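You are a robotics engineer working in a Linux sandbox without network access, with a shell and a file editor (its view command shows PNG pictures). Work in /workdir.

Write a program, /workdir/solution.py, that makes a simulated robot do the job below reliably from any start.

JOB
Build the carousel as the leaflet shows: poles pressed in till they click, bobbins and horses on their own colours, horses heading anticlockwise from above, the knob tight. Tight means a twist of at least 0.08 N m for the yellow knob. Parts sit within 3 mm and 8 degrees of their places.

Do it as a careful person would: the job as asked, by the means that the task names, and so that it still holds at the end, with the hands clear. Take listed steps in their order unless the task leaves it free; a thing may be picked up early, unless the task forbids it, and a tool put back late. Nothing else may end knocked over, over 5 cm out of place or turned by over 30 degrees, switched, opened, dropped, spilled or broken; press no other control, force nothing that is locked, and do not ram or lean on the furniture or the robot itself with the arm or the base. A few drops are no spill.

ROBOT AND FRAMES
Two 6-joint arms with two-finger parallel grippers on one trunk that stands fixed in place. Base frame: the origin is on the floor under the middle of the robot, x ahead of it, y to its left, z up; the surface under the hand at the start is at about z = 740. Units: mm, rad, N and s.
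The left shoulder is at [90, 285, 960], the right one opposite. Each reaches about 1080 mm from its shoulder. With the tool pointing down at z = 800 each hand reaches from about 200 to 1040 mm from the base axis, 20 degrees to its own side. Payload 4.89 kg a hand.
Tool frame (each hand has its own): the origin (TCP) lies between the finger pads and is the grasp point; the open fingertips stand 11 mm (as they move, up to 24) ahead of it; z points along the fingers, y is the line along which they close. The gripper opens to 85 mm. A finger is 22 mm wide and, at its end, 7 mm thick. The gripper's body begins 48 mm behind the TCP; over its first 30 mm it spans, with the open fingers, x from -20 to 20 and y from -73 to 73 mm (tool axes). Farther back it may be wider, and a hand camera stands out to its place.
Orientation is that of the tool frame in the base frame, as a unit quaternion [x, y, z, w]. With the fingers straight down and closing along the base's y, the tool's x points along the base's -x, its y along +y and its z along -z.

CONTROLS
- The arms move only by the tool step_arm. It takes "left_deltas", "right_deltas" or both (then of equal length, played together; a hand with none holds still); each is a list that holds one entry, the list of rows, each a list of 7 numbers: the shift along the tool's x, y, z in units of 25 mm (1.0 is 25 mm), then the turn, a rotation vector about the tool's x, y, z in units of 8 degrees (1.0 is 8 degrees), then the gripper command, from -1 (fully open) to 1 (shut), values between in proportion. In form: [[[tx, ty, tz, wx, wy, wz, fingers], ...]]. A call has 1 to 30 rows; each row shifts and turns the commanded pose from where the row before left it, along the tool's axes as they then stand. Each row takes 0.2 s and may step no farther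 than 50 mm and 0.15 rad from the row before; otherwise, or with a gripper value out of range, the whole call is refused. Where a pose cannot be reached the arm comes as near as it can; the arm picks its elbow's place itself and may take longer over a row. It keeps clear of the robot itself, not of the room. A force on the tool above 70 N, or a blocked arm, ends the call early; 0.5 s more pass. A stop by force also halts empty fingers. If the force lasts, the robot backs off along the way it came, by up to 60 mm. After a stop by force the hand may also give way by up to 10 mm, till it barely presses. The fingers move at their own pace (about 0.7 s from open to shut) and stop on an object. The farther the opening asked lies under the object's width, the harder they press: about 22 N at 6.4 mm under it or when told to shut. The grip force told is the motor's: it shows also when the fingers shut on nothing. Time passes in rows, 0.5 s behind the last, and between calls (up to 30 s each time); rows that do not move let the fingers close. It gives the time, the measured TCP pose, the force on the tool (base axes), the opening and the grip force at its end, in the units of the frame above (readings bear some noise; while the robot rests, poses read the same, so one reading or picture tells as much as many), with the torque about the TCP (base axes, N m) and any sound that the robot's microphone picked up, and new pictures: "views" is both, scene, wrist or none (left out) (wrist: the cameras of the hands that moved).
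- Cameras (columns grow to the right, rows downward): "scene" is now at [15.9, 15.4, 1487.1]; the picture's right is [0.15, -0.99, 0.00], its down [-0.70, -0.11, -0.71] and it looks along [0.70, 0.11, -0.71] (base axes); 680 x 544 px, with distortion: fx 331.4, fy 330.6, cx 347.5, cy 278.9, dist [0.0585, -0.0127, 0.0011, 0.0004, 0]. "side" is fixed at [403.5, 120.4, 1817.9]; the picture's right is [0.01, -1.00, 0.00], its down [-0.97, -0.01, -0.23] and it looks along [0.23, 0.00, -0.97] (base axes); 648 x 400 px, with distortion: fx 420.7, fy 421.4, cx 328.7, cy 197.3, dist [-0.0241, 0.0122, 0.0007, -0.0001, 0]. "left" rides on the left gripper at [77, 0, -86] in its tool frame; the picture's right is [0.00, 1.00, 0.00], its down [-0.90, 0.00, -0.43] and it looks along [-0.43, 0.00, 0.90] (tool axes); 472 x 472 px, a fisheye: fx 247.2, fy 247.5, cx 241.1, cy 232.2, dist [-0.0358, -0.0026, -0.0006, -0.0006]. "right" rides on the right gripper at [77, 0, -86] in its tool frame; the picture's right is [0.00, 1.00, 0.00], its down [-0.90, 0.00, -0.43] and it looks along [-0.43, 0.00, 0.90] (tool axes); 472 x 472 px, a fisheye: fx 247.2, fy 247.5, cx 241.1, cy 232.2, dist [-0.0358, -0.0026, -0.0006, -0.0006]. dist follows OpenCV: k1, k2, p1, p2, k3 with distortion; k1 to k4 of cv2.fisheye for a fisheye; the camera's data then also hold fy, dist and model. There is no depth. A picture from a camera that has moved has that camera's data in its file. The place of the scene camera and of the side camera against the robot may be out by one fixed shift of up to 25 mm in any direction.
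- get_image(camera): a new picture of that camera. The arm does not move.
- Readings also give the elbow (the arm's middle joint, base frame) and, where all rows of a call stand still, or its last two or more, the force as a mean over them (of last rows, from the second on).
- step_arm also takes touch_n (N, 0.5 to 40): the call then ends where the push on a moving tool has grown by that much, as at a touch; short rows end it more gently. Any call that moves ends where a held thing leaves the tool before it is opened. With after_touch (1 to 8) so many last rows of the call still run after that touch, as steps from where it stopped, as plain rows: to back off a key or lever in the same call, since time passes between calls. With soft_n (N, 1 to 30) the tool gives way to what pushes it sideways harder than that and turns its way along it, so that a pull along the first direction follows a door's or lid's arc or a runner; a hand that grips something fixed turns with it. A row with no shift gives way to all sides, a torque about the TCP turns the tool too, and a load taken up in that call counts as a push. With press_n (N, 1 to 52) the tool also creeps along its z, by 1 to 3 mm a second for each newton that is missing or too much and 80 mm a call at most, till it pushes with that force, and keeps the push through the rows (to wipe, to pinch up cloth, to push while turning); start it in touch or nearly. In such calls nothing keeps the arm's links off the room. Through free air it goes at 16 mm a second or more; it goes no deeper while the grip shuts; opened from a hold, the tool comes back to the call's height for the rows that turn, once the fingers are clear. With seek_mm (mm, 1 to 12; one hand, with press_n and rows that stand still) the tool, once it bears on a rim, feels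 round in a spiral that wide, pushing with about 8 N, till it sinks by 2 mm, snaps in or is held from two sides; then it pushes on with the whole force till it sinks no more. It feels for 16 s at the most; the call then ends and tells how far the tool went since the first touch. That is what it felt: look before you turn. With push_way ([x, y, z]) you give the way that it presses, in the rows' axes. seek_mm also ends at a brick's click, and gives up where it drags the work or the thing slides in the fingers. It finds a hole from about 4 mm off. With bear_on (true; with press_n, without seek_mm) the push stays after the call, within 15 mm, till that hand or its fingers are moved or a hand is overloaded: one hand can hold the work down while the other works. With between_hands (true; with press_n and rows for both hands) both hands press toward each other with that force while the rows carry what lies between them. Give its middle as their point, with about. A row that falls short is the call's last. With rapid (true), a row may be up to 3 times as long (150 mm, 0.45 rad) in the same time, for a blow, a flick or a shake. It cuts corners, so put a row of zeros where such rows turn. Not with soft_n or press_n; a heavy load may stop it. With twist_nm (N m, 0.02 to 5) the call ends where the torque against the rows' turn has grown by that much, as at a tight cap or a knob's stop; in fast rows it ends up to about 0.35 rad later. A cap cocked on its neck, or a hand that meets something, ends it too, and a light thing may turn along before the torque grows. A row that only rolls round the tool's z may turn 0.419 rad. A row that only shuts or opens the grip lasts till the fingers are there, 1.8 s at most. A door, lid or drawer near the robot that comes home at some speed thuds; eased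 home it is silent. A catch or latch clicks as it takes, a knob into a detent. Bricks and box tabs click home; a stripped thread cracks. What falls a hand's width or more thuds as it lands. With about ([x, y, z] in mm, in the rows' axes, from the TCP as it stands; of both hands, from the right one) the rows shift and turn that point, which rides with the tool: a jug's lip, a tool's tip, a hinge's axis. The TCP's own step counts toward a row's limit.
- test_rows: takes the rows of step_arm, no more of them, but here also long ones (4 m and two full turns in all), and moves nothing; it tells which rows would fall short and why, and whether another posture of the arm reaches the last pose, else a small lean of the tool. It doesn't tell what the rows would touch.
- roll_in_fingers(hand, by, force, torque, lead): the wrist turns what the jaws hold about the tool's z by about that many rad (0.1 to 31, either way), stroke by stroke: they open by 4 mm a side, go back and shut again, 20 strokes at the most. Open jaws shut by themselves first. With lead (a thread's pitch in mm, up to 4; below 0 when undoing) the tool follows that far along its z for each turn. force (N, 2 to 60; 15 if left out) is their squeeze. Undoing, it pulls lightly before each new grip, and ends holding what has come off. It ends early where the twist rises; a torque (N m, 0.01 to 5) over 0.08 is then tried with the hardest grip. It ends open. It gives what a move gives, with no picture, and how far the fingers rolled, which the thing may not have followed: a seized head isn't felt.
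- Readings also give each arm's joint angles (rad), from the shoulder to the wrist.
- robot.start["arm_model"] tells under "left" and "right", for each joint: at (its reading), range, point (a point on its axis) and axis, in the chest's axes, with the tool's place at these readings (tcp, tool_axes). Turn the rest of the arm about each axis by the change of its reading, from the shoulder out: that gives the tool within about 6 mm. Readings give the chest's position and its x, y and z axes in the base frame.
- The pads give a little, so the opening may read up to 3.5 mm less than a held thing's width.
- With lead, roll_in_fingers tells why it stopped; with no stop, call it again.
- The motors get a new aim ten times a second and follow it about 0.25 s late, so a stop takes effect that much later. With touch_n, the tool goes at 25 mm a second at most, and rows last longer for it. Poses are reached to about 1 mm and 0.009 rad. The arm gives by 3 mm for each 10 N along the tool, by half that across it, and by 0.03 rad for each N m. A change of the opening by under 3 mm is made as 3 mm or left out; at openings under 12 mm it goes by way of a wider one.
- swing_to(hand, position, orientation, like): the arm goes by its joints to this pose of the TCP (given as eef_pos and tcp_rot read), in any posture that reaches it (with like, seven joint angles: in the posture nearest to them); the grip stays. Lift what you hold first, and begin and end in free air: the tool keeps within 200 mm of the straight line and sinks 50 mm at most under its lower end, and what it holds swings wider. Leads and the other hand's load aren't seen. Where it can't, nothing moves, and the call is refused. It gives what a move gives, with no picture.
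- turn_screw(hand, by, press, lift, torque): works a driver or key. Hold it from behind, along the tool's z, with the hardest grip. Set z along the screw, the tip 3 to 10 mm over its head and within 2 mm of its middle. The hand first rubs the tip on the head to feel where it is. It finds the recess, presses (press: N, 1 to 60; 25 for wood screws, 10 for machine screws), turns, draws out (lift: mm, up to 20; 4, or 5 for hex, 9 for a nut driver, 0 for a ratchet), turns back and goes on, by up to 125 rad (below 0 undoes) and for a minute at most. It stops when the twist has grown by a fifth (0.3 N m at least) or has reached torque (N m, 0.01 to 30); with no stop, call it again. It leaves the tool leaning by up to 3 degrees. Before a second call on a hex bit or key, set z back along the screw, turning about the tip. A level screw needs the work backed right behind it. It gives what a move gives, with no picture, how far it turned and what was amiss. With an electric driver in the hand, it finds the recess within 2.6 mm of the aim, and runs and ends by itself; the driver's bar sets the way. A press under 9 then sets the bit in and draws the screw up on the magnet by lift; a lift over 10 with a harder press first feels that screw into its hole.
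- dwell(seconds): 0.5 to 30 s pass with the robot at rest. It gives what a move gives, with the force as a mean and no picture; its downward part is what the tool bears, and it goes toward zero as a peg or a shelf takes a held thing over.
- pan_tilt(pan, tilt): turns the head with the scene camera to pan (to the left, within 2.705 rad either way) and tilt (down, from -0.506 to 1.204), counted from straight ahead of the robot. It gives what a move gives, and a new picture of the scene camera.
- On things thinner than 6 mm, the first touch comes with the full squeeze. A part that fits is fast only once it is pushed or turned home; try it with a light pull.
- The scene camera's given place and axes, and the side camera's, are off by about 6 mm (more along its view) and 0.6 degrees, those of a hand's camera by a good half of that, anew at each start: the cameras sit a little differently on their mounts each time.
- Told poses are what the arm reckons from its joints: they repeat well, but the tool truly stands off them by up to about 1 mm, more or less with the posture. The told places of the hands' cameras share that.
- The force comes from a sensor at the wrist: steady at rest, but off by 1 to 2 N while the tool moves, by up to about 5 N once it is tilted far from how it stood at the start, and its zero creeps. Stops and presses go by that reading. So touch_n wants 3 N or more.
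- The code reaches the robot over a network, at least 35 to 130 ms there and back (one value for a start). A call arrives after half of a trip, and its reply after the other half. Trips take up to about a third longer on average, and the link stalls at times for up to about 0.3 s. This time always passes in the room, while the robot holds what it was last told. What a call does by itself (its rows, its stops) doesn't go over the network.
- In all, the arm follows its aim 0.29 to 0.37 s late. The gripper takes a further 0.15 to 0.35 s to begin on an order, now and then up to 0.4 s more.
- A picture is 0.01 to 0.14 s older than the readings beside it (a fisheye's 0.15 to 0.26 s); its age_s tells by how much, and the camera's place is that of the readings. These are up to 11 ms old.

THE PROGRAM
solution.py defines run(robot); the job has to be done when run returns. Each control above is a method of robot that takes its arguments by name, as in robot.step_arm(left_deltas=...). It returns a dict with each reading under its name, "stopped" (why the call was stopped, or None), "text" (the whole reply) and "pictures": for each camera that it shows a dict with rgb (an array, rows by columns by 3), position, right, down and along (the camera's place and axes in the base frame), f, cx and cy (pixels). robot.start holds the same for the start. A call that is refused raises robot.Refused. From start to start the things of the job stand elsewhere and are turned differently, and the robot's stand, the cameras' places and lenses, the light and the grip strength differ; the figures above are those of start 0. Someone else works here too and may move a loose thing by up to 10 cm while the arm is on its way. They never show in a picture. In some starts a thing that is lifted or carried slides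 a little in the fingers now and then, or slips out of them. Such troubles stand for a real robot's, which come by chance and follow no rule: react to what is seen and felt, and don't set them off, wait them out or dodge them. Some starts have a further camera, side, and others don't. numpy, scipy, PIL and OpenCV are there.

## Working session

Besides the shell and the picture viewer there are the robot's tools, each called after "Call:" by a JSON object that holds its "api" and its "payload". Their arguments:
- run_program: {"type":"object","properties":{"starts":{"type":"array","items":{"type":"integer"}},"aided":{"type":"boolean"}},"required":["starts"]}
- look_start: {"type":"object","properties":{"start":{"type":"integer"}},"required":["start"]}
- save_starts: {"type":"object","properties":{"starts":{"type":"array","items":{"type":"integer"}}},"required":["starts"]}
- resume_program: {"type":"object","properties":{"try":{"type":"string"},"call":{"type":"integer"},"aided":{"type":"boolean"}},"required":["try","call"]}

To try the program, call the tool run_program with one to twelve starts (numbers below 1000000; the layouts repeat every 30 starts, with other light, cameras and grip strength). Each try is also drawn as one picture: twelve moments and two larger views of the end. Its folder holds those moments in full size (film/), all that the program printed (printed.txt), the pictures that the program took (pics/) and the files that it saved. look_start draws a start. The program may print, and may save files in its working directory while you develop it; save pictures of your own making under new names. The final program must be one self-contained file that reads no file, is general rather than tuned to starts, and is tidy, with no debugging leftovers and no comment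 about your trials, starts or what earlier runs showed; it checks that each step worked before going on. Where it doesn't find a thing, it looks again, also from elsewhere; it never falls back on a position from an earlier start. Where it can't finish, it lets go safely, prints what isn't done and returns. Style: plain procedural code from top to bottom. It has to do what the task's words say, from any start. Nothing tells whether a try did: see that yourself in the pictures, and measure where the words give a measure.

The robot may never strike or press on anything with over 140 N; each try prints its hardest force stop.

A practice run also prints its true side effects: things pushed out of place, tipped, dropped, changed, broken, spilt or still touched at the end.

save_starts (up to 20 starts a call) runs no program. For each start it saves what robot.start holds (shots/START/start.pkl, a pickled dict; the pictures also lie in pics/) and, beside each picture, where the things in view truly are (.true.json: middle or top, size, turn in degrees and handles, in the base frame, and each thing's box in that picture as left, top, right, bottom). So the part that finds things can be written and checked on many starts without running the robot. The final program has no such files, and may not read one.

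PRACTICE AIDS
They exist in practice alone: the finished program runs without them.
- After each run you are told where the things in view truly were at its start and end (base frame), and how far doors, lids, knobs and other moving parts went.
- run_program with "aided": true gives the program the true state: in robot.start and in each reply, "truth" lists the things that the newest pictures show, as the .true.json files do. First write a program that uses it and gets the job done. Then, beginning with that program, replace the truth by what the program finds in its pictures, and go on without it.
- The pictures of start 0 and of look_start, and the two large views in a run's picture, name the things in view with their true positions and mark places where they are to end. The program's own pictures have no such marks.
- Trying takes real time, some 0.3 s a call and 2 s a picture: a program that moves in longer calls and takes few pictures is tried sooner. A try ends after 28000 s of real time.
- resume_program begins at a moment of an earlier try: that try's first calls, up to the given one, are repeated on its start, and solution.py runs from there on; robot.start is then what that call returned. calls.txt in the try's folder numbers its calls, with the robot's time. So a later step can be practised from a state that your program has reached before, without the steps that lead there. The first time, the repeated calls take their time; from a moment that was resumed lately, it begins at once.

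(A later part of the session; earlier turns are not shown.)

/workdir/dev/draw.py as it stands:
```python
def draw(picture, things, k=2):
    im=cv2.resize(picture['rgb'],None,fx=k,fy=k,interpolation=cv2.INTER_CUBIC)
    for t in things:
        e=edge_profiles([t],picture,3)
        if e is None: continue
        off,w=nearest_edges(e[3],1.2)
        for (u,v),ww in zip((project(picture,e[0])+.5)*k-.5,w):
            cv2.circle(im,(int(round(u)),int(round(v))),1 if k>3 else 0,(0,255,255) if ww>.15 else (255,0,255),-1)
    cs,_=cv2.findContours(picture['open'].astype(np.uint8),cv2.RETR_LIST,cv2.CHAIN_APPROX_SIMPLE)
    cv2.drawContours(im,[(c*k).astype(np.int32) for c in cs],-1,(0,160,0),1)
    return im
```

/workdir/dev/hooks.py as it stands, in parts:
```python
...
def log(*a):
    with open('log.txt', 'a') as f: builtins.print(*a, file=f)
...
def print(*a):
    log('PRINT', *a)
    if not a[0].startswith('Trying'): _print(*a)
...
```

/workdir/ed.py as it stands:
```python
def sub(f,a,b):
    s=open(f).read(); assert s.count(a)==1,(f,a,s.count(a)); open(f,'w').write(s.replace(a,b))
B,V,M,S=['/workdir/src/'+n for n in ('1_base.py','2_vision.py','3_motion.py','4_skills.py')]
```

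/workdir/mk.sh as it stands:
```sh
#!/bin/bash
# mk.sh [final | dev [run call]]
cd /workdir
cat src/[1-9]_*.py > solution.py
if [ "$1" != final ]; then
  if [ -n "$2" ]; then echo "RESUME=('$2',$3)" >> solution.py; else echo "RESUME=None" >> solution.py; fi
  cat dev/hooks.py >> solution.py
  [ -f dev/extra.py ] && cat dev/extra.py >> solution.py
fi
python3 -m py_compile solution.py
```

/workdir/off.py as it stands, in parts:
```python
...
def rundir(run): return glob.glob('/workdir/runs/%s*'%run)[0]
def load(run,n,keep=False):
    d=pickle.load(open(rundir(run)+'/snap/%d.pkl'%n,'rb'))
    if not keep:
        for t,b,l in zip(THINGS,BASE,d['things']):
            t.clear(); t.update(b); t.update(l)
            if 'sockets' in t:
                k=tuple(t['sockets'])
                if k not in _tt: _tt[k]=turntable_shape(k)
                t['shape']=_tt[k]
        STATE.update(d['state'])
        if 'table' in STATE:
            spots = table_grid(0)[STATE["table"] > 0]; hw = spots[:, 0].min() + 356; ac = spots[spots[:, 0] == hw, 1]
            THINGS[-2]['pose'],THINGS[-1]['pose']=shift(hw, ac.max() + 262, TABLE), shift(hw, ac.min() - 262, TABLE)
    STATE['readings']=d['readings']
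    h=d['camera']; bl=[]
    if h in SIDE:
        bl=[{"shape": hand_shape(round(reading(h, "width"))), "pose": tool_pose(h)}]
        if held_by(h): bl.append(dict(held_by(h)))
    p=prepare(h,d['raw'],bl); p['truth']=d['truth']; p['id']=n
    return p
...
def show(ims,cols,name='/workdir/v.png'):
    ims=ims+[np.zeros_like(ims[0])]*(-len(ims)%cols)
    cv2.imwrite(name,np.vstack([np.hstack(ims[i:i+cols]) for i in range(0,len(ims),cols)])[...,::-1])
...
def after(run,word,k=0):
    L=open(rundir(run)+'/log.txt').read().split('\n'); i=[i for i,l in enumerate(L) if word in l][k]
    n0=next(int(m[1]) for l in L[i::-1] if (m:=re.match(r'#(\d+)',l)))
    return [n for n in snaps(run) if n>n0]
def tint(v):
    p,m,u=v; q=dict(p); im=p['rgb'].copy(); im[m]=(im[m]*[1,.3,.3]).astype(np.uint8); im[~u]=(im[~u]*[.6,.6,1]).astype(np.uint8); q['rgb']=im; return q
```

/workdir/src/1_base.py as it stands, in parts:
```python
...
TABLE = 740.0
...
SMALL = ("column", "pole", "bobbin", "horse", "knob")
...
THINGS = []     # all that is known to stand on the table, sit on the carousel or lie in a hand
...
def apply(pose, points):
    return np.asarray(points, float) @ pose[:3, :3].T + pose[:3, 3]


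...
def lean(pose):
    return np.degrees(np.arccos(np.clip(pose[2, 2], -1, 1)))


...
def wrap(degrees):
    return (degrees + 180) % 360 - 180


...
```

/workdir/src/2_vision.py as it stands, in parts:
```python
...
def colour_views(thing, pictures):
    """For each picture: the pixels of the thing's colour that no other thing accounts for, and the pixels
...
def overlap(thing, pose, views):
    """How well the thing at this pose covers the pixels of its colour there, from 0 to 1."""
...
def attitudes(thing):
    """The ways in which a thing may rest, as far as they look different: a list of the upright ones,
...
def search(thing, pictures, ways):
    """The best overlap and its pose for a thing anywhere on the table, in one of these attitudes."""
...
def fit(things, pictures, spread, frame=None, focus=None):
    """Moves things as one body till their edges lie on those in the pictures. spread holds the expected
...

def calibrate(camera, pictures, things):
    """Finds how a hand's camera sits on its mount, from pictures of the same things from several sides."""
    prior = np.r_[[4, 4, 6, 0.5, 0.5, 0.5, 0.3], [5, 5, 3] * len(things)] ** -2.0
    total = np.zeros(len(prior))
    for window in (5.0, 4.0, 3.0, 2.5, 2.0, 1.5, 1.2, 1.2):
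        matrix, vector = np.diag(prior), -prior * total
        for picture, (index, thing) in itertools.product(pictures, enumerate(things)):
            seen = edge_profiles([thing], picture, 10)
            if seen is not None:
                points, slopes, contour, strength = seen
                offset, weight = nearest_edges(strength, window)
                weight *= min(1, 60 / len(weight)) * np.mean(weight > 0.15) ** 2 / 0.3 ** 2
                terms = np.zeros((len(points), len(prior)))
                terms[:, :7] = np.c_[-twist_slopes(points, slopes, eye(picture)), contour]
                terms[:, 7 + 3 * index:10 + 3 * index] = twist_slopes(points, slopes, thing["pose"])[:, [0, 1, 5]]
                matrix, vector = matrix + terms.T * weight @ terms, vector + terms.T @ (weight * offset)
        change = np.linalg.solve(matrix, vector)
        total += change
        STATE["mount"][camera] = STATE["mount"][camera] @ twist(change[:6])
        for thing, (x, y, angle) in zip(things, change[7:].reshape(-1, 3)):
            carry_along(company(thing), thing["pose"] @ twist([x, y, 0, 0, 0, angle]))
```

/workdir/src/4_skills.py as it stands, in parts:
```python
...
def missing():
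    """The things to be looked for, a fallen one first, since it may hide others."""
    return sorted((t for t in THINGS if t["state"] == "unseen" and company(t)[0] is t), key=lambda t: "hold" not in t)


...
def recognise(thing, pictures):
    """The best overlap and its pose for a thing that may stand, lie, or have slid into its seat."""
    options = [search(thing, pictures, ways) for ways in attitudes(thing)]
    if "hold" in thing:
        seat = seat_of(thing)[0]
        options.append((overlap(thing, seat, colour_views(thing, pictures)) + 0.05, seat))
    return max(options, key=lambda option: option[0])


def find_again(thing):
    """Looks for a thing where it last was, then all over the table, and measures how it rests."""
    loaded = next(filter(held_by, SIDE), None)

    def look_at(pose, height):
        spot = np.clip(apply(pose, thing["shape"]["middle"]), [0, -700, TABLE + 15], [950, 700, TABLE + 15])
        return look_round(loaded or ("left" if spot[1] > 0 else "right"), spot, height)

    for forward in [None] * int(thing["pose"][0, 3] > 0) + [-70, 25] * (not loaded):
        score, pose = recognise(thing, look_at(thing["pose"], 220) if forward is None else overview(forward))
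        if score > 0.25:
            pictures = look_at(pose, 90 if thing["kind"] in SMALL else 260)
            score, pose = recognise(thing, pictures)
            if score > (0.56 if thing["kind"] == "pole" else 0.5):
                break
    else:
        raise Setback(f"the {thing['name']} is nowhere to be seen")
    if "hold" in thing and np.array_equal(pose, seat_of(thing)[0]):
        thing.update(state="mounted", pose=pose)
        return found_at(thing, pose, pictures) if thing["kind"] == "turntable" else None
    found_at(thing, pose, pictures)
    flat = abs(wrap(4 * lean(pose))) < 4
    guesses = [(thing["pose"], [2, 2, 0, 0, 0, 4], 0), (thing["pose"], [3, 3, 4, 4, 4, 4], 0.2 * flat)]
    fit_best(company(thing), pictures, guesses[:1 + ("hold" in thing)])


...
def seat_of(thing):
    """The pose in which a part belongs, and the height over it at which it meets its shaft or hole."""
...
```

View /workdir/runs/021_start7/film.png

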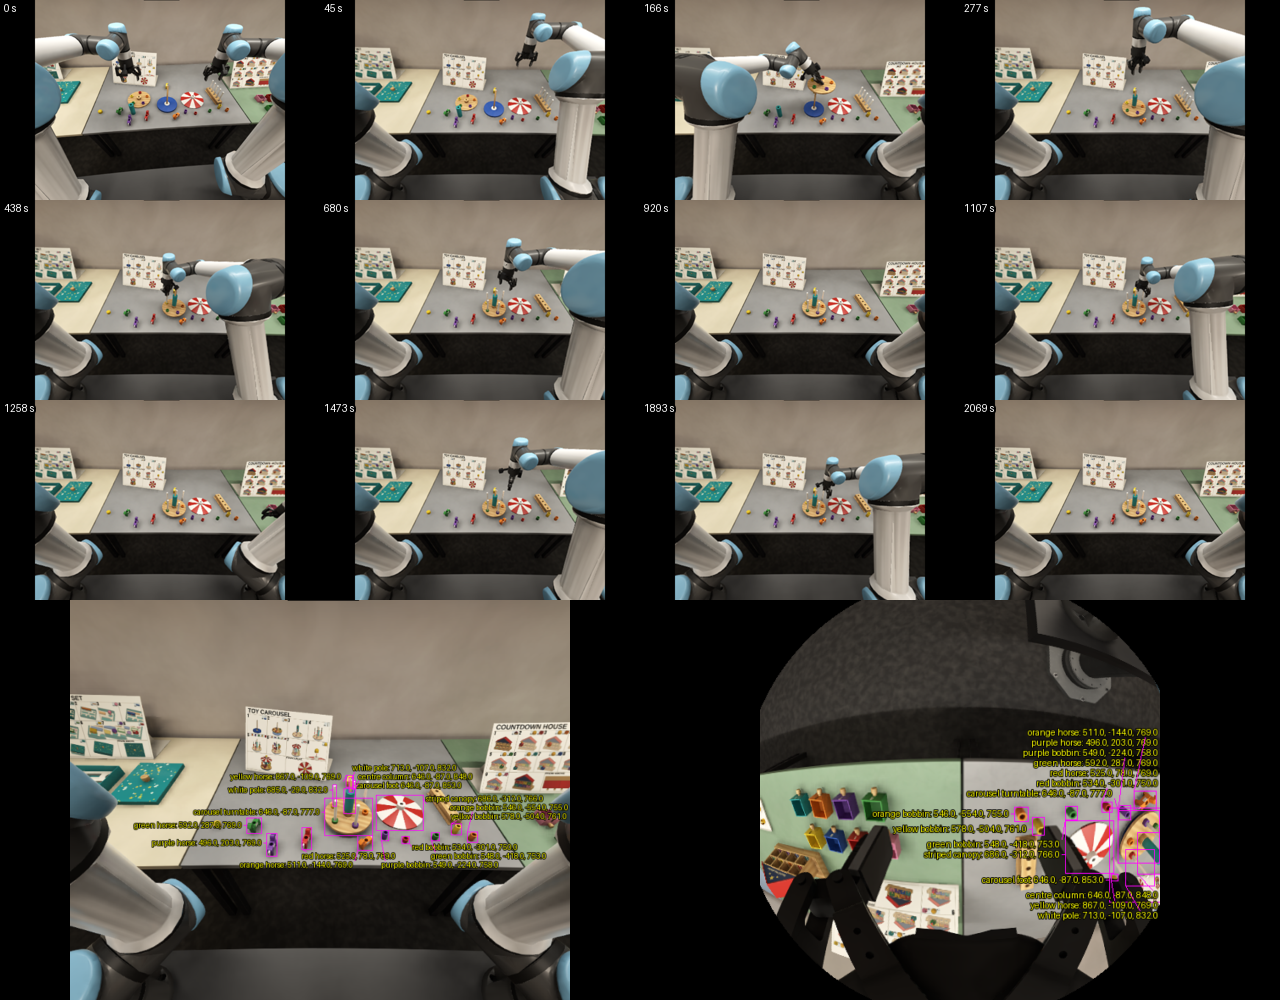

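```bash
cd /workdir && cat > t6.py <<'E'
from off import *
run='021_start7'
ns=after(run,'slipped out')[:6]; print(ns)
ims=[]
for g in (ns[:3],ns[3:6]):
    ps=[load(run,n) for n in g]
    t=[t for t in THINGS if t['state']=='unseen'][0]
    views=colour_views(t,ps)
    s,pose=search(t,ps,attitudes(t)[0]); print(s,pose[:3,3],[round(overlap(t,pose,[v]),2) for v in views])
    for v in views:
        ims.append(cv2.resize(draw(tint(v),[dict(t,pose=pose)],2),(620,620)))
show(ims,3)
E
python3 t6.py
```

```text
[287, 290, 293, 297, 300, 303]
0.6698053986189579 [ 745.09 -168.8   740.  ] [np.float64(0.71), np.float64(0.49), np.float64(0.81)]
0.4359813889367568 [ 744.9 -168.   740. ] [np.float64(0.32), np.float64(0.51), np.float64(0.43)]
```

View /workdir/v.png

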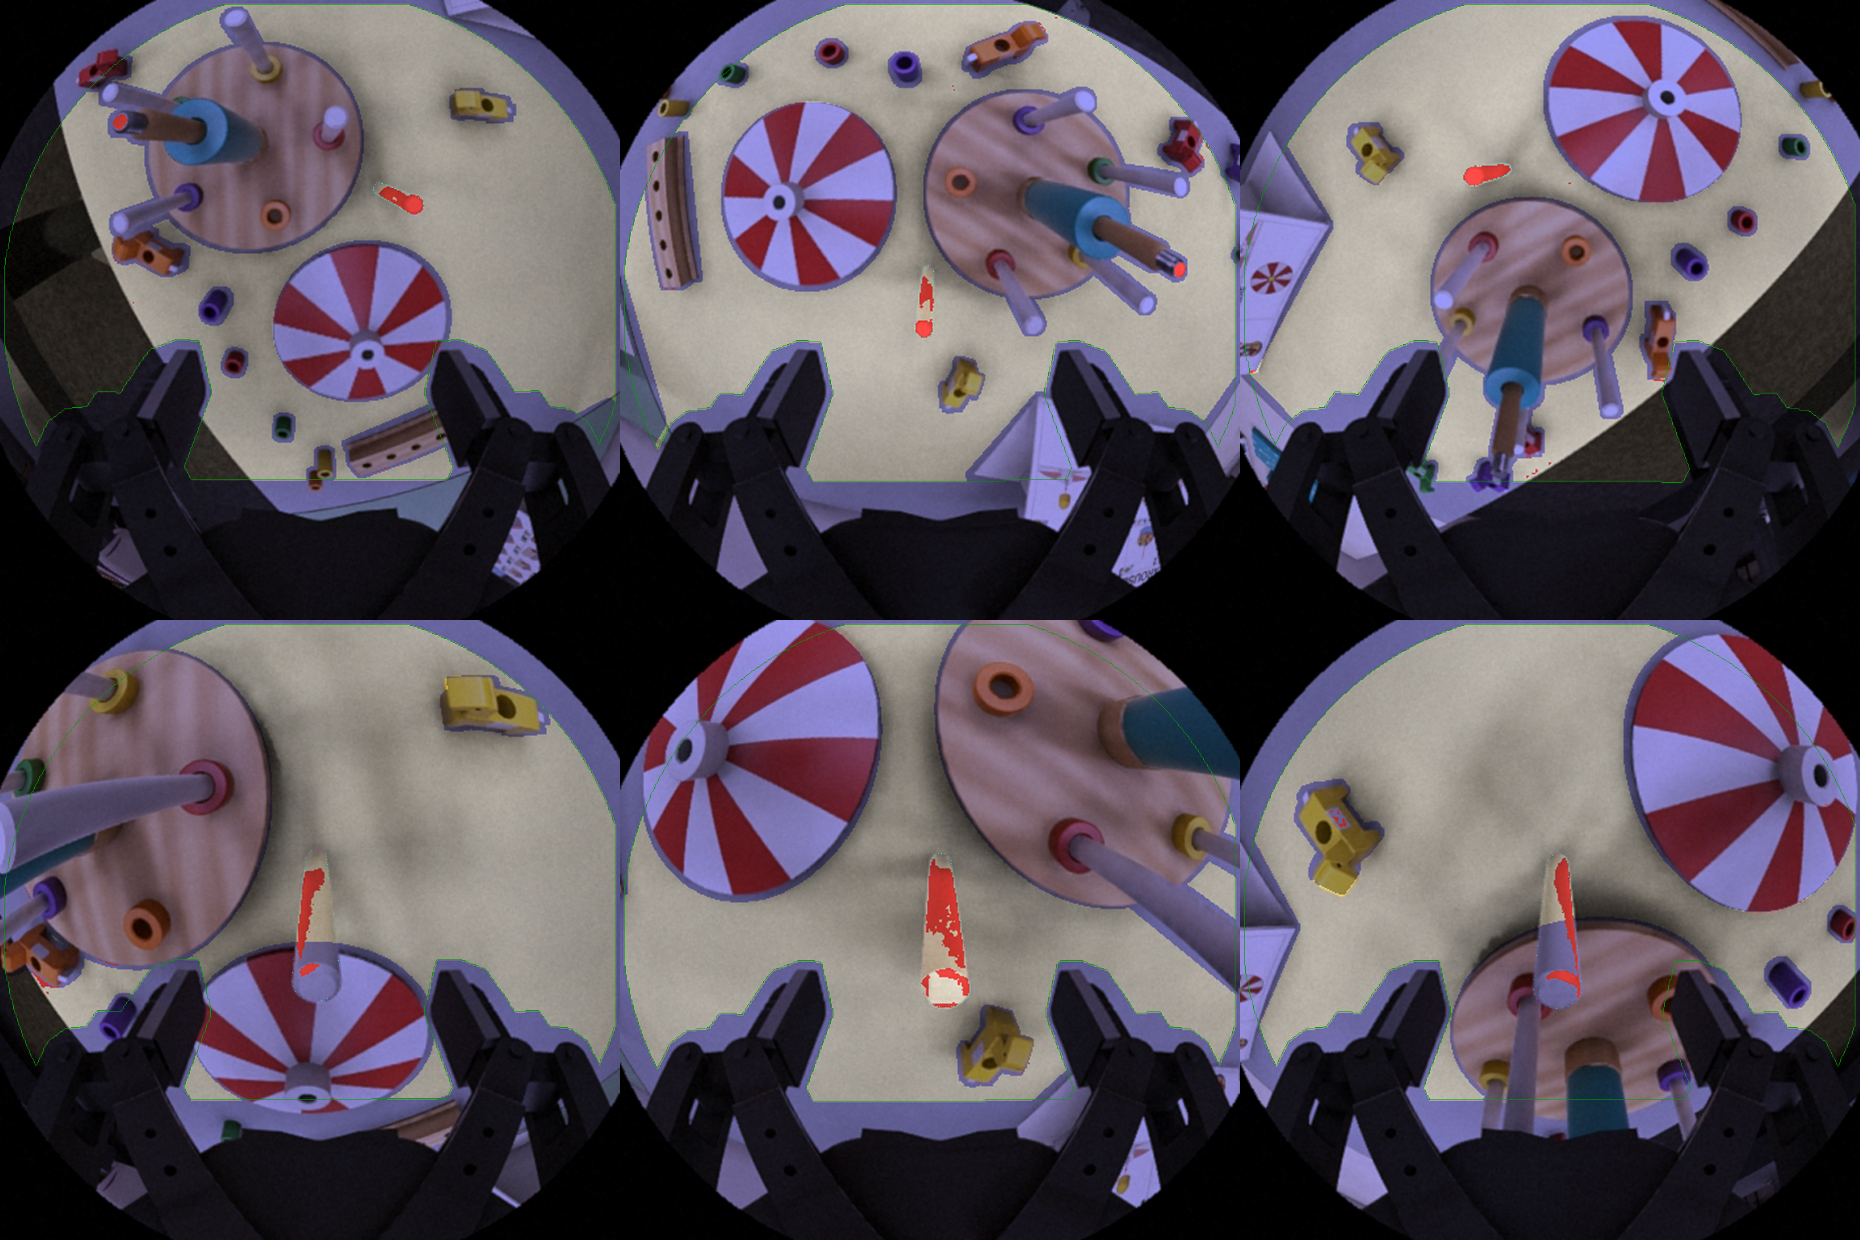

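```bash
cd /workdir && grep -c "slipped out" runs/0{17,18,19,20,21}*/log.txt | grep -v ":0"; cat > t6.py <<'E'
from off import *
def shares(t,pose,ps):
    t['pose']=pose; st=t['state']; t['state']='loose'
    fit([t],ps,[2,2,0,0,0,4] if abs(wrap(4*lean(pose)))<4 else [3,3,4,4,4,4])
    r=[fit([t],[p],[0]*6) for p in ps]; t['state']=st
    return r
for run in sys.argv[1:]:
    L=open(rundir(run)+'/log.txt').read()
    for k in range(L.count('slipped out')):
        ns=after(run,'slipped out',k)[:6]
        for g in (ns[:3],ns[3:6]):
            ps=[load(run,n) for n in g]
            u=[t for t in missing()]
            if not u or ps[0]['camera']=='scene': continue
            t=u[0]; p0=t['pose']
            opts=[search(t,ps,w) for w in attitudes(t)]
            opts.sort(key=lambda o:-o[0])
            print(run,t['name'],g[0],' | '.join('%.2f l%.0f %s %s'%(s,lean(p),p[:2,3].round(),np.array(shares(t,p,ps))) for s,p in opts[:3]))
E
python3 t6.py 021_start7 021_start3 021_start10 021_start5 021_start19 020_start3 020_start4 020_start6 020_start7 020_start10 019_start0 019_start1 019_start2 019_start4
```

```text
runs/019_start0/log.txt:1
runs/019_start1/log.txt:1
runs/019_start2/log.txt:2
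runs/019_start4/log.txt:2
runs/020_start3/log.txt:1
runs/020_start4/log.txt:3
runs/020_start6/log.txt:1
runs/020_start7/log.txt:1
runs/020_start8/log.txt:1
runs/021_start10/log.txt:2
runs/021_start19/log.txt:1
runs/021_start3/log.txt:1
runs/021_start5/log.txt:1
runs/021_start7/log.txt:1
021_start10 orange horse 551 0.87 l0 [650. 145.] [0.9  0.78 0.87] | 0.53 l90 [654. 120.] [0.29 0.23 0.27] | 0.52 l90 [685. 137.] [0.18 0.27 0.29]
021_start10 orange horse 561 0.90 l0 [650. 145.] [0.67 0.75 0.87] | 0.51 l90 [653. 121.] [0.12 0.2  0.2 ] | 0.51 l90 [637. 164.] [0.16 0.19 0.19]
021_start10 yellow horse 649 0.91 l0 [736. 124.] [0.84 0.83 0.88] | 0.57 l90 [717. 109.] [0.26 0.22 0.23] | 0.56 l90 [742. 153.] [0.31 0.33 0.3 ]
021_start10 yellow horse 659 0.89 l0 [736. 124.] [0.88 0.81 0.86] | 0.51 l90 [718. 109.] [0.16 0.17 0.1 ] | 0.51 l90 [744. 147.] [0.18 0.23 0.21]
021_start5 purple bobbin 403 0.91 l90 [748.  43.] [1.   0.94 0.9 ] | 0.59 l0 [756.  27.] [0.32 0.34 0.33]
021_start5 purple bobbin 415 0.94 l90 [762.   9.] [0.97 0.88 0.78] | 0.59 l0 [752.  26.] [0.18 0.16 0.39]
021_start19 canopy 669 0.82 l0 [ 663. -262.] [0.98 0.99 0.99]
021_start19 canopy 679 0.82 l0 [ 663. -262.] [0.99 0.99 0.99]
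020_start4 red bobbin 383 0.90 l90 [537. -19.] [0.88 0.99 0.94] | 0.83 l0 [547. -16.] [0.4  0.35 0.48]
020_start4 red bobbin 393 0.95 l90 [537. -19.] [0.94 0.79 0.88] | 0.85 l0 [547. -16.] [0.31 0.32 0.24]
020_start4 purple horse 664 0.78 l90 [594. 149.] [0.86 0.79 0.91] | 0.59 l90 [576. 186.] [0.33 0.31 0.31] | 0.49 l0 [598. 185.] [0.33 0.26 0.3 ]
020_start4 purple horse 674 0.82 l90 [594. 149.] [0.64 0.68 0.67] | 0.59 l90 [577. 185.] [0.3  0.19 0.29] | 0.46 l0 [603. 182.] [0.29 0.27 0.14]
019_start0 yellow bobbin 569 0.93 l90 [654. -64.] [0.93 0.95 0.86] | 0.56 l0 [680. -79.] [0.25 0.21 0.47]
019_start0 yellow bobbin 579 0.96 l90 [654. -64.] [0.92 0.77 0.8 ] | 0.58 l0 [677. -78.] [0.29 0.19 0.36]
019_start1 green horse 684 0.83 l0 [620. 349.] [0.82 0.82 0.9 ] | 0.51 l90 [635. 368.] [0.33 0.21 0.22] | 0.50 l90 [603. 379.] [0.22 0.25 0.33]
019_start1 green horse 694 0.84 l0 [619. 348.] [0.77 0.67 0.7 ] | 0.48 l90 [615. 325.] [0.22 0.07 0.13] | 0.48 l90 [631. 367.] [0.11 0.18 0.25]
019_start2 column 105 0.96 l90 [528. 204.] [0.73 0.98 0.89] | 0.47 l0 [560. 206.] [0.35 0.16 0.21]
019_start2 column 115 0.97 l90 [629. 230.] [0.68 0.71 0.88] | 0.39 l0 [564. 216.] [0.34 0.27 0.1 ]
019_start2 knob 722 0.95 l134 [739. 313.] [0.85 0.79 0.95] | 0.86 l90 [743. 312.] [0.72 0.74 0.36] | 0.83 l0 [733. 316.] [0.42 0.71 0.39]
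019_start2 knob 732 0.96 l134 [739. 313.] [0.94 0.88 0.98] | 0.86 l90 [743. 311.] [0.27 0.67 0.31] | 0.81 l0 [732. 315.] [0.13 0.52 0.31]
```

```bash
cd /workdir && sed -i "s/t.clear(); t.update(b); t.update(l)/t.clear(); t['shape']=b['shape']; t.update(l)/" off.py && python3 t6.py 021_start7 021_start3 020_start3 020_start4 020_start6 020_start7 019_start4 | grep pole
cat > t7.py <<'E'
exec(open('t6.py').read().split('for run in sys')[0])
run='021_start7'
ns=after(run,'slipped out')
cams=[pickle.load(open(rundir(run)+'/snap/%d.pkl'%n,'rb'))['camera'] for n in ns]
for i,c in enumerate(cams[:70]):
    if c=='scene':
      for g in (ns[i:i+9],ns[i+9:i+12]):
        ps=[load(run,n) for n in g]; t=missing()[0]
        opts=[search(t,ps,w) for w in attitudes(t)]
        opts.sort(key=lambda o:-o[0])
        print(run,t['name'],g[0],' | '.join('%.2f l%.0f %s %s'%(s,lean(p),p[:2,3].round(),np.array(shares(t,p,ps))) for s,p in opts[:2]))
E
python3 t7.py
```

```text
021_start7 pole 287 0.67 l0 [ 745. -169.] [0.92 0.94 0.98] | 0.57 l46 [662. 144.] [0. 1. 0.] | 0.39 l58 [670. 163.] [0.   0.88 0.  ]
021_start7 pole 297 0.44 l0 [ 745. -168.] [0.92 0.97 0.91] | 0.23 l58 [ 463. -147.] [0.55 0.   0.  ] | 0.23 l90 [ 748. -174.] [0.21 0.25 0.45]
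021_start3 pole 137 0.63 l0 [ 801. -230.] [0.72 0.94 1.  ] | 0.26 l46 [ 867. -246.] [0.   0.56 0.05] | 0.25 l58 [ 887. -253.] [0.02 0.39 0.03]
021_start3 pole 147 0.67 l90 [ 986. -246.] [0.97 0.59 0.83] | 0.61 l80 [ 986. -244.] [0.97 0.6  0.8 ] | 0.49 l70 [ 912. -152.] [0.37 0.4  0.71]
020_start3 pole 135 0.76 l0 [ 841. -277.] [0.84 0.97 1.  ] | 0.32 l46 [ 877. -346.] [0.4  0.1  0.14] | 0.29 l58 [ 893. -354.] [0.32 0.21 0.36]
020_start3 pole 145 0.39 l0 [ 841. -278.] [0.8  0.97 0.78] | 0.24 l70 [ 781. -366.] [0.41 0.19 0.14] | 0.24 l80 [ 777. -374.] [0.64 0.21 0.14]
020_start4 pole 175 0.78 l90 [ 588. -153.] [0.65 1.   0.98] | 0.76 l80 [ 588. -152.] [0.91 0.81 0.91] | 0.70 l70 [ 589. -154.] [0.84 0.79 0.99]
020_start4 pole 185 0.77 l80 [ 588. -154.] [0.81 0.7  0.91] | 0.75 l90 [ 588. -154.] [0.37 0.85 0.8 ] | 0.62 l70 [ 590. -154.] [0.37 0.67 0.72]
020_start6 pole 241 0.82 l0 [ 785. -192.] [0.8 1.  1. ] | 0.56 l58 [ 402. -547.] [0.48 0.   0.  ] | 0.35 l46 [ 418. -538.] [0.33 0.   0.  ]
020_start6 pole 251 0.36 l0 [ 784. -192.] [0.89 0.98 0.83] | 0.23 l70 [ 398. -250.] [0.56 0.   0.64] | 0.19 l80 [ 699. -120.] [0.36 0.15 0.54]
020_start7 pole 284 0.58 l0 [ 775. -167.] [0.77 0.84 1.  ] | 0.57 l46 [418. -90.] [1. 0. 0.] | 0.42 l58 [406. -88.] [0.63 0.   0.  ]
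020_start7 pole 294 0.28 l70 [534. 271.] [0.  0.  0.4] | 0.27 l58 [534. 237.] [0.   0.   0.42] | 0.27 l80 [543. 315.] [0.   0.   0.68]
019_start4 pole 166 0.76 l90 [ 599. -137.] [0.58 1.   1.  ] | 0.74 l80 [ 599. -138.] [0.84 0.9  0.9 ] | 0.71 l70 [ 601. -138.] [0.85 0.87 0.9 ]
019_start4 pole 176 0.77 l80 [ 600. -137.] [0.9  0.87 0.85] | 0.74 l90 [ 600. -138.] [0.35 0.88 0.98] | 0.66 l70 [ 602. -138.] [0.88 0.72 0.87]
019_start4 pole 221 0.76 l90 [ 662. -133.] [0.92 0.81 0.81] | 0.72 l80 [ 661. -133.] [0.98 0.94 0.9 ] | 0.64 l70 [ 661. -133.] [0.74 0.59 0.48]
019_start4 pole 231 0.76 l90 [728. -33.] [1.   0.96 0.92] | 0.67 l80 [ 660. -134.] [1.   0.94 0.98] | 0.52 l70 [ 662. -133.] [0.68 0.64 0.36]
021_start7 pole 305 0.46 l0 [ 745. -169.] [0.74 0.   0.97 0.94 0.57 0.83 0.87 0.62 0.58] | 0.27 l46 [ 416. -651.] [0.54 0.   0.   0.   0.   0.   0.13 0.   0.  ]
021_start7 pole 334 0.34 l0 [ 744. -168.] [0.91 0.86 0.92] | 0.26 l80 [664. -88.] [0.31 0.19 0.5 ]
021_start7 pole 342 0.38 l0 [ 440. -683.] [0.46 0.   0.   0.   0.   0.   0.5  0.   0.  ] | 0.31 l46 [ 414. -651.] [0.65 0.   0.   0.   0.   0.   0.42 0.   0.  ]
021_start7 pole 370 0.52 l70 [ 620. -469.] [0.   0.31 0.73] | 0.47 l58 [ 600. -498.] [0.   0.38 0.43]
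021_start7 pole 397 0.48 l0 [ 745. -168.] [0.74 0.   0.87 0.86 0.51 0.85 0.88 0.78 0.7 ] | 0.25 l46 [ 412. -649.] [0.57 0.   0.   0.   0.   0.   0.21 0.   0.  ]
021_start7 pole 425 0.32 l0 [ 745. -168.] [0.94 0.89 0.92] | 0.25 l80 [659. -91.] [0.27 0.35 0.62]
021_start7 pole 433 0.38 l0 [ 440. -681.] [0.46 0.   0.   0.   0.   0.   0.3  0.   0.  ] | 0.21 l70 [ 401. -623.] [0.47 0.   0.   0.   0.   0.   0.26 0.   0.  ]
021_start7 pole 461 0.48 l70 [ 622. -474.] [0.   0.26 0.68] | 0.45 l90 [ 590. -539.] [0.   0.4  0.08]
021_start7 pole 488 0.48 l0 [ 746. -168.] [0.72 0.   0.9  0.75 0.21 0.83 0.96 0.73 0.64] | 0.24 l46 [ 412. -649.] [0.47 0.   0.   0.   0.   0.   0.15 0.   0.  ]
021_start7 pole 516 0.36 l0 [ 745. -168.] [0.98 0.94 0.91] | 0.24 l80 [657. -94.] [0.35 0.35 0.62]
```

```bash
cd /workdir && python3 - <<'E'
from ed import *
sub(S,'''    """The best overlap and its pose for a thing that may stand, lie, or have slid into its seat."""
    options = [search(thing, pictures, ways) for ways in attitudes(thing)]
    if "hold" in thing:
        seat = seat_of(thing)[0]
        options.append((overlap(thing, seat, colour_views(thing, pictures)) + 0.05, seat))
    return max(options, key=lambda option: option[0])
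''','''    """The best match and its pose for a thing that may stand, lie, or have slid into its seat."""
    options = [search(thing, pictures, ways) for ways in attitudes(thing)]
    if "hold" in thing:
        seat = seat_of(thing)[0]
        options.append((overlap(thing, seat, colour_views(thing, pictures)) + 0.1, seat))
    if thing["kind"] in SMALL:
        options = [((score + 2 * edges_found(thing, pose, pictures)) / 3, pose) for score, pose in options]
    return max(options, key=lambda option: option[0])
''')
sub(S,'''            pictures = look_at(pose, 90 if thing["kind"] in SMALL else 260)
            score, pose = recognise(thing, pictures)
            if score > (0.56 if thing["kind"] == "pole" else 0.5):
''','''            top = apply(pose, thing["shape"]["corners"])[:, 2].max() - TABLE
            pictures = look_at(pose, top + 65 if thing["kind"] in SMALL else 260)
            score, pose = recognise(thing, pictures)
            if score > 0.52:
''')
sub(V,'''def calibrate(camera, pictures, things):''','''def edges_found(thing, pose, pictures):
    """The share of its edges that the pictures show for a thing at about this pose."""
    trial = dict(thing, pose=pose)
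    fit([trial], pictures, [2, 2, 1, 2, 2, 4])
    return np.mean([fit([trial], [picture], np.zeros(6)) for picture in pictures])


def calibrate(camera, pictures, things):''')
E
cat > t6.py <<'E'
from off import *
for run in sys.argv[1:]:
    L=open(rundir(run)+'/log.txt').read()
    for k in range(L.count('slipped out')):
        ns=after(run,'slipped out',k)[:6]
        for g in (ns[:3],ns[3:6]):
            ps=[load(run,n) for n in g]
            u=[t for t in missing()]
            if not u or ps[0]['camera']=='scene': continue
            t=u[0]; t0=time.time()
            s,p=recognise(t,ps)
            print(run,t['name'],g[0],'%.2f l%.0f %s'%(s,lean(p),p[:3,3].round()),'%.1fs'%(time.time()-t0))
E
python3 t6.py 021_start7 021_start3 021_start10 021_start5 021_start19 020_start3 020_start4 020_start6 020_start7 020_start8 019_start0 019_start1 019_start2 019_start4
```

```text
021_start7 pole 287 0.87 l0 [ 745. -169.  740.] 3.7s
021_start7 pole 297 0.77 l0 [ 745. -168.  740.] 4.2s
021_start3 pole 137 0.80 l0 [ 801. -230.  740.] 5.7s
021_start3 pole 147 0.75 l90 [ 986. -246.  746.] 7.4s
021_start10 orange horse 551 0.86 l0 [650. 145. 740.] 1.6s
021_start10 orange horse 561 0.83 l0 [650. 145. 740.] 1.7s
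021_start10 yellow horse 649 0.89 l0 [736. 124. 740.] 1.8s
021_start10 yellow horse 659 0.85 l0 [736. 124. 740.] 2.5s
021_start5 purple bobbin 403 0.94 l90 [748.  43. 751.] 0.9s
021_start5 purple bobbin 415 0.90 l90 [762.   9. 751.] 0.6s
021_start19 canopy 669 0.82 l0 [ 663. -262.  740.] 0.3s
021_start19 canopy 679 0.82 l0 [ 663. -262.  740.] 0.3s
020_start3 pole 135 0.88 l0 [ 841. -277.  740.] 3.9s
020_start3 pole 145 0.71 l0 [ 841. -278.  740.] 5.9s
020_start4 pole 175 0.85 l80 [ 588. -152.  746.] 3.5s
020_start4 pole 185 0.80 l80 [ 588. -154.  746.] 2.9s
020_start4 red bobbin 383 0.94 l90 [537. -19. 751.] 0.7s
020_start4 red bobbin 393 0.89 l90 [537. -19. 751.] 0.9s
020_start4 purple horse 664 0.84 l90 [594. 149. 750.] 2.5s
020_start4 purple horse 674 0.74 l90 [594. 149. 750.] 2.1s
020_start6 pole 241 0.90 l0 [ 785. -192.  740.] 7.0s
020_start6 pole 251 0.72 l0 [ 784. -192.  740.] 3.8s
020_start7 pole 284 0.80 l0 [ 775. -167.  740.] 4.2s
020_start7 pole 294 0.24 l90 [532. 234. 746.] 2.4s
020_start8 purple bobbin 419 0.88 l90 [1077. -208.  751.] 0.7s
020_start8 purple bobbin 429 0.86 l90 [1040. -202.  751.] 0.5s
019_start0 yellow bobbin 569 0.92 l90 [654. -64. 751.] 0.6s
019_start0 yellow bobbin 579 0.88 l90 [654. -64. 751.] 0.5s
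019_start1 green horse 684 0.84 l0 [620. 349. 740.] 1.1s
019_start1 green horse 694 0.77 l0 [619. 348. 740.] 1.5s
019_start2 column 105 0.88 l90 [528. 204. 758.] 1.2s
019_start2 column 115 0.84 l90 [629. 230. 758.] 1.1s
019_start2 knob 722 0.89 l134 [739. 313. 764.] 0.7s
019_start2 knob 732 0.95 l134 [739. 313. 764.] 1.1s
019_start4 pole 166 0.85 l90 [ 599. -137.  746.] 4.7s
019_start4 pole 176 0.83 l80 [ 600. -137.  746.] 2.4s
019_start4 pole 221 0.87 l90 [ 662. -133.  746.] 3.5s
019_start4 pole 231 0.90 l90 [728. -33. 746.] 2.5s
```

```bash
cd /workdir && sed -n 150,175p runs/021_start3/log.txt | cut -c1-170
```

```text
#130 t300 travel/move r 22  [ 806.4 -232.8  866. ] F [-1.1  0.1 -0.3] Mz -0.020 w 12.0 g 22.7 
PRINT CHAOS drop pole0 at [ 806.2 -232.8  748.2]
#131 t302 go_and_look/travel r 6  [ 777.1 -216.9  865.7] F [-0.2  0.  -0.5] Mz -0.010 w 25.6 g 0.1 
#132 t304 go_and_look/travel r 6  [ 747.4 -201.1  866. ] F [-0.4  0.  -0.2] Mz -0.020 w 0.0 g 18.7 
PRINT Trying again: the pole slipped out of the fingers.
#134 t307 look_round/set_fingers r 2  [ 747.5 -201.2  866.1] F [-0.4  0.  -0.2] Mz -0.020 w 84.8 g 0.1 
#135 t311 travel/move r 19  [ 739.  -221.7  975.3] F [-1.3  0.3 -1. ] Mz -0.020 w 84.8 g 0.0 
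#138 t317 travel/move r 17  [ 769.4 -198.6  974.6] F [-1.3  0.  -0.3] Mz -0.010 w 84.8 g 0.2 
#141 t322 travel/move r 18  [ 733.9 -183.8  974.9] F [-0.8  0.2  0.1] Mz -0.020 w 84.8 g 0.0 
   search pole 0.63 [ 800.6 -229.6  740. ] lean 0 TRUE-err [-0.3  1.4 -0.6] tilt 0 dt 0.3
   search pole 0.18 [ 868.2 -247.6  745.9] lean 90  dt 1.6
   search pole 0.19 [ 741.2 -212.6  745.6] lean 80  dt 1.2
   search pole 0.23 [ 903.8 -256.1  745.1] lean 70  dt 0.9
   search pole 0.25 [ 887.4 -253.2  744.4] lean 58  dt 0.7
   search pole 0.26 [ 867.4 -245.6  743.5] lean 46  dt 0.6
#144 t335 travel/move r 30  [ 780.3 -236.7  845.4] F [-1.5  0.5 -0.4] Mz -0.020 w 84.8 g 0.1 
#145 t337 travel/move r 7  [ 792.1 -249.5  844.8] F [-1.4  0.2 -0.4] Mz -0.010 w 84.8 g 0.0 
#148 t342 travel/move r 17  [ 822.5 -227.2  845.5] F [-1.3  0.  -0.3] Mz -0.020 w 84.8 g 0.0 
#151 t348 travel/move r 18  [ 787.6 -211.9  844.4] F [-0.7 -0.4 -0.4] Mz -0.010 w 84.8 g 0.0 
   search pole 0.12 [ 825.9 -384.   740. ] lean 0  dt 0.2
   search pole 0.67 [ 986.3 -245.5  745.9] lean 90 TRUE-err [ 2.6  1.6 -0.2] tilt 90 dt 1.2
   search pole 0.61 [ 985.6 -244.2  745.6] lean 80 TRUE-err [-2.5 -2.1 10. ] tilt 90 dt 0.9
   search pole 0.49 [ 911.8 -152.   745.1] lean 70 TRUE-err [-9.6 -3.2 19.7] tilt 90 dt 0.7
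   search pole 0.40 [ 868.  -472.2  744.4] lean 58  dt 0.6
   search pole 0.31 [ 850.1 -438.2  743.5] lean 46  dt 0.8
   fit pole loose 1 pics [147, 150, 153] share 0.84 moved [-1.  -1.2  0. ] [-0.  -0.  -0.2] at [ 985.2 -246.9  745.9] lean 90.0 TRUE-err [ 1.6  0.4 -0.2] tilt 90
```

```bash
cd /workdir && rm dev/extra.py && ./mk.sh dev && cp -r src src_v4 && df -h . | tail -1
```

```text
/dev/vda        252G  6.8G   75G   9% /
```

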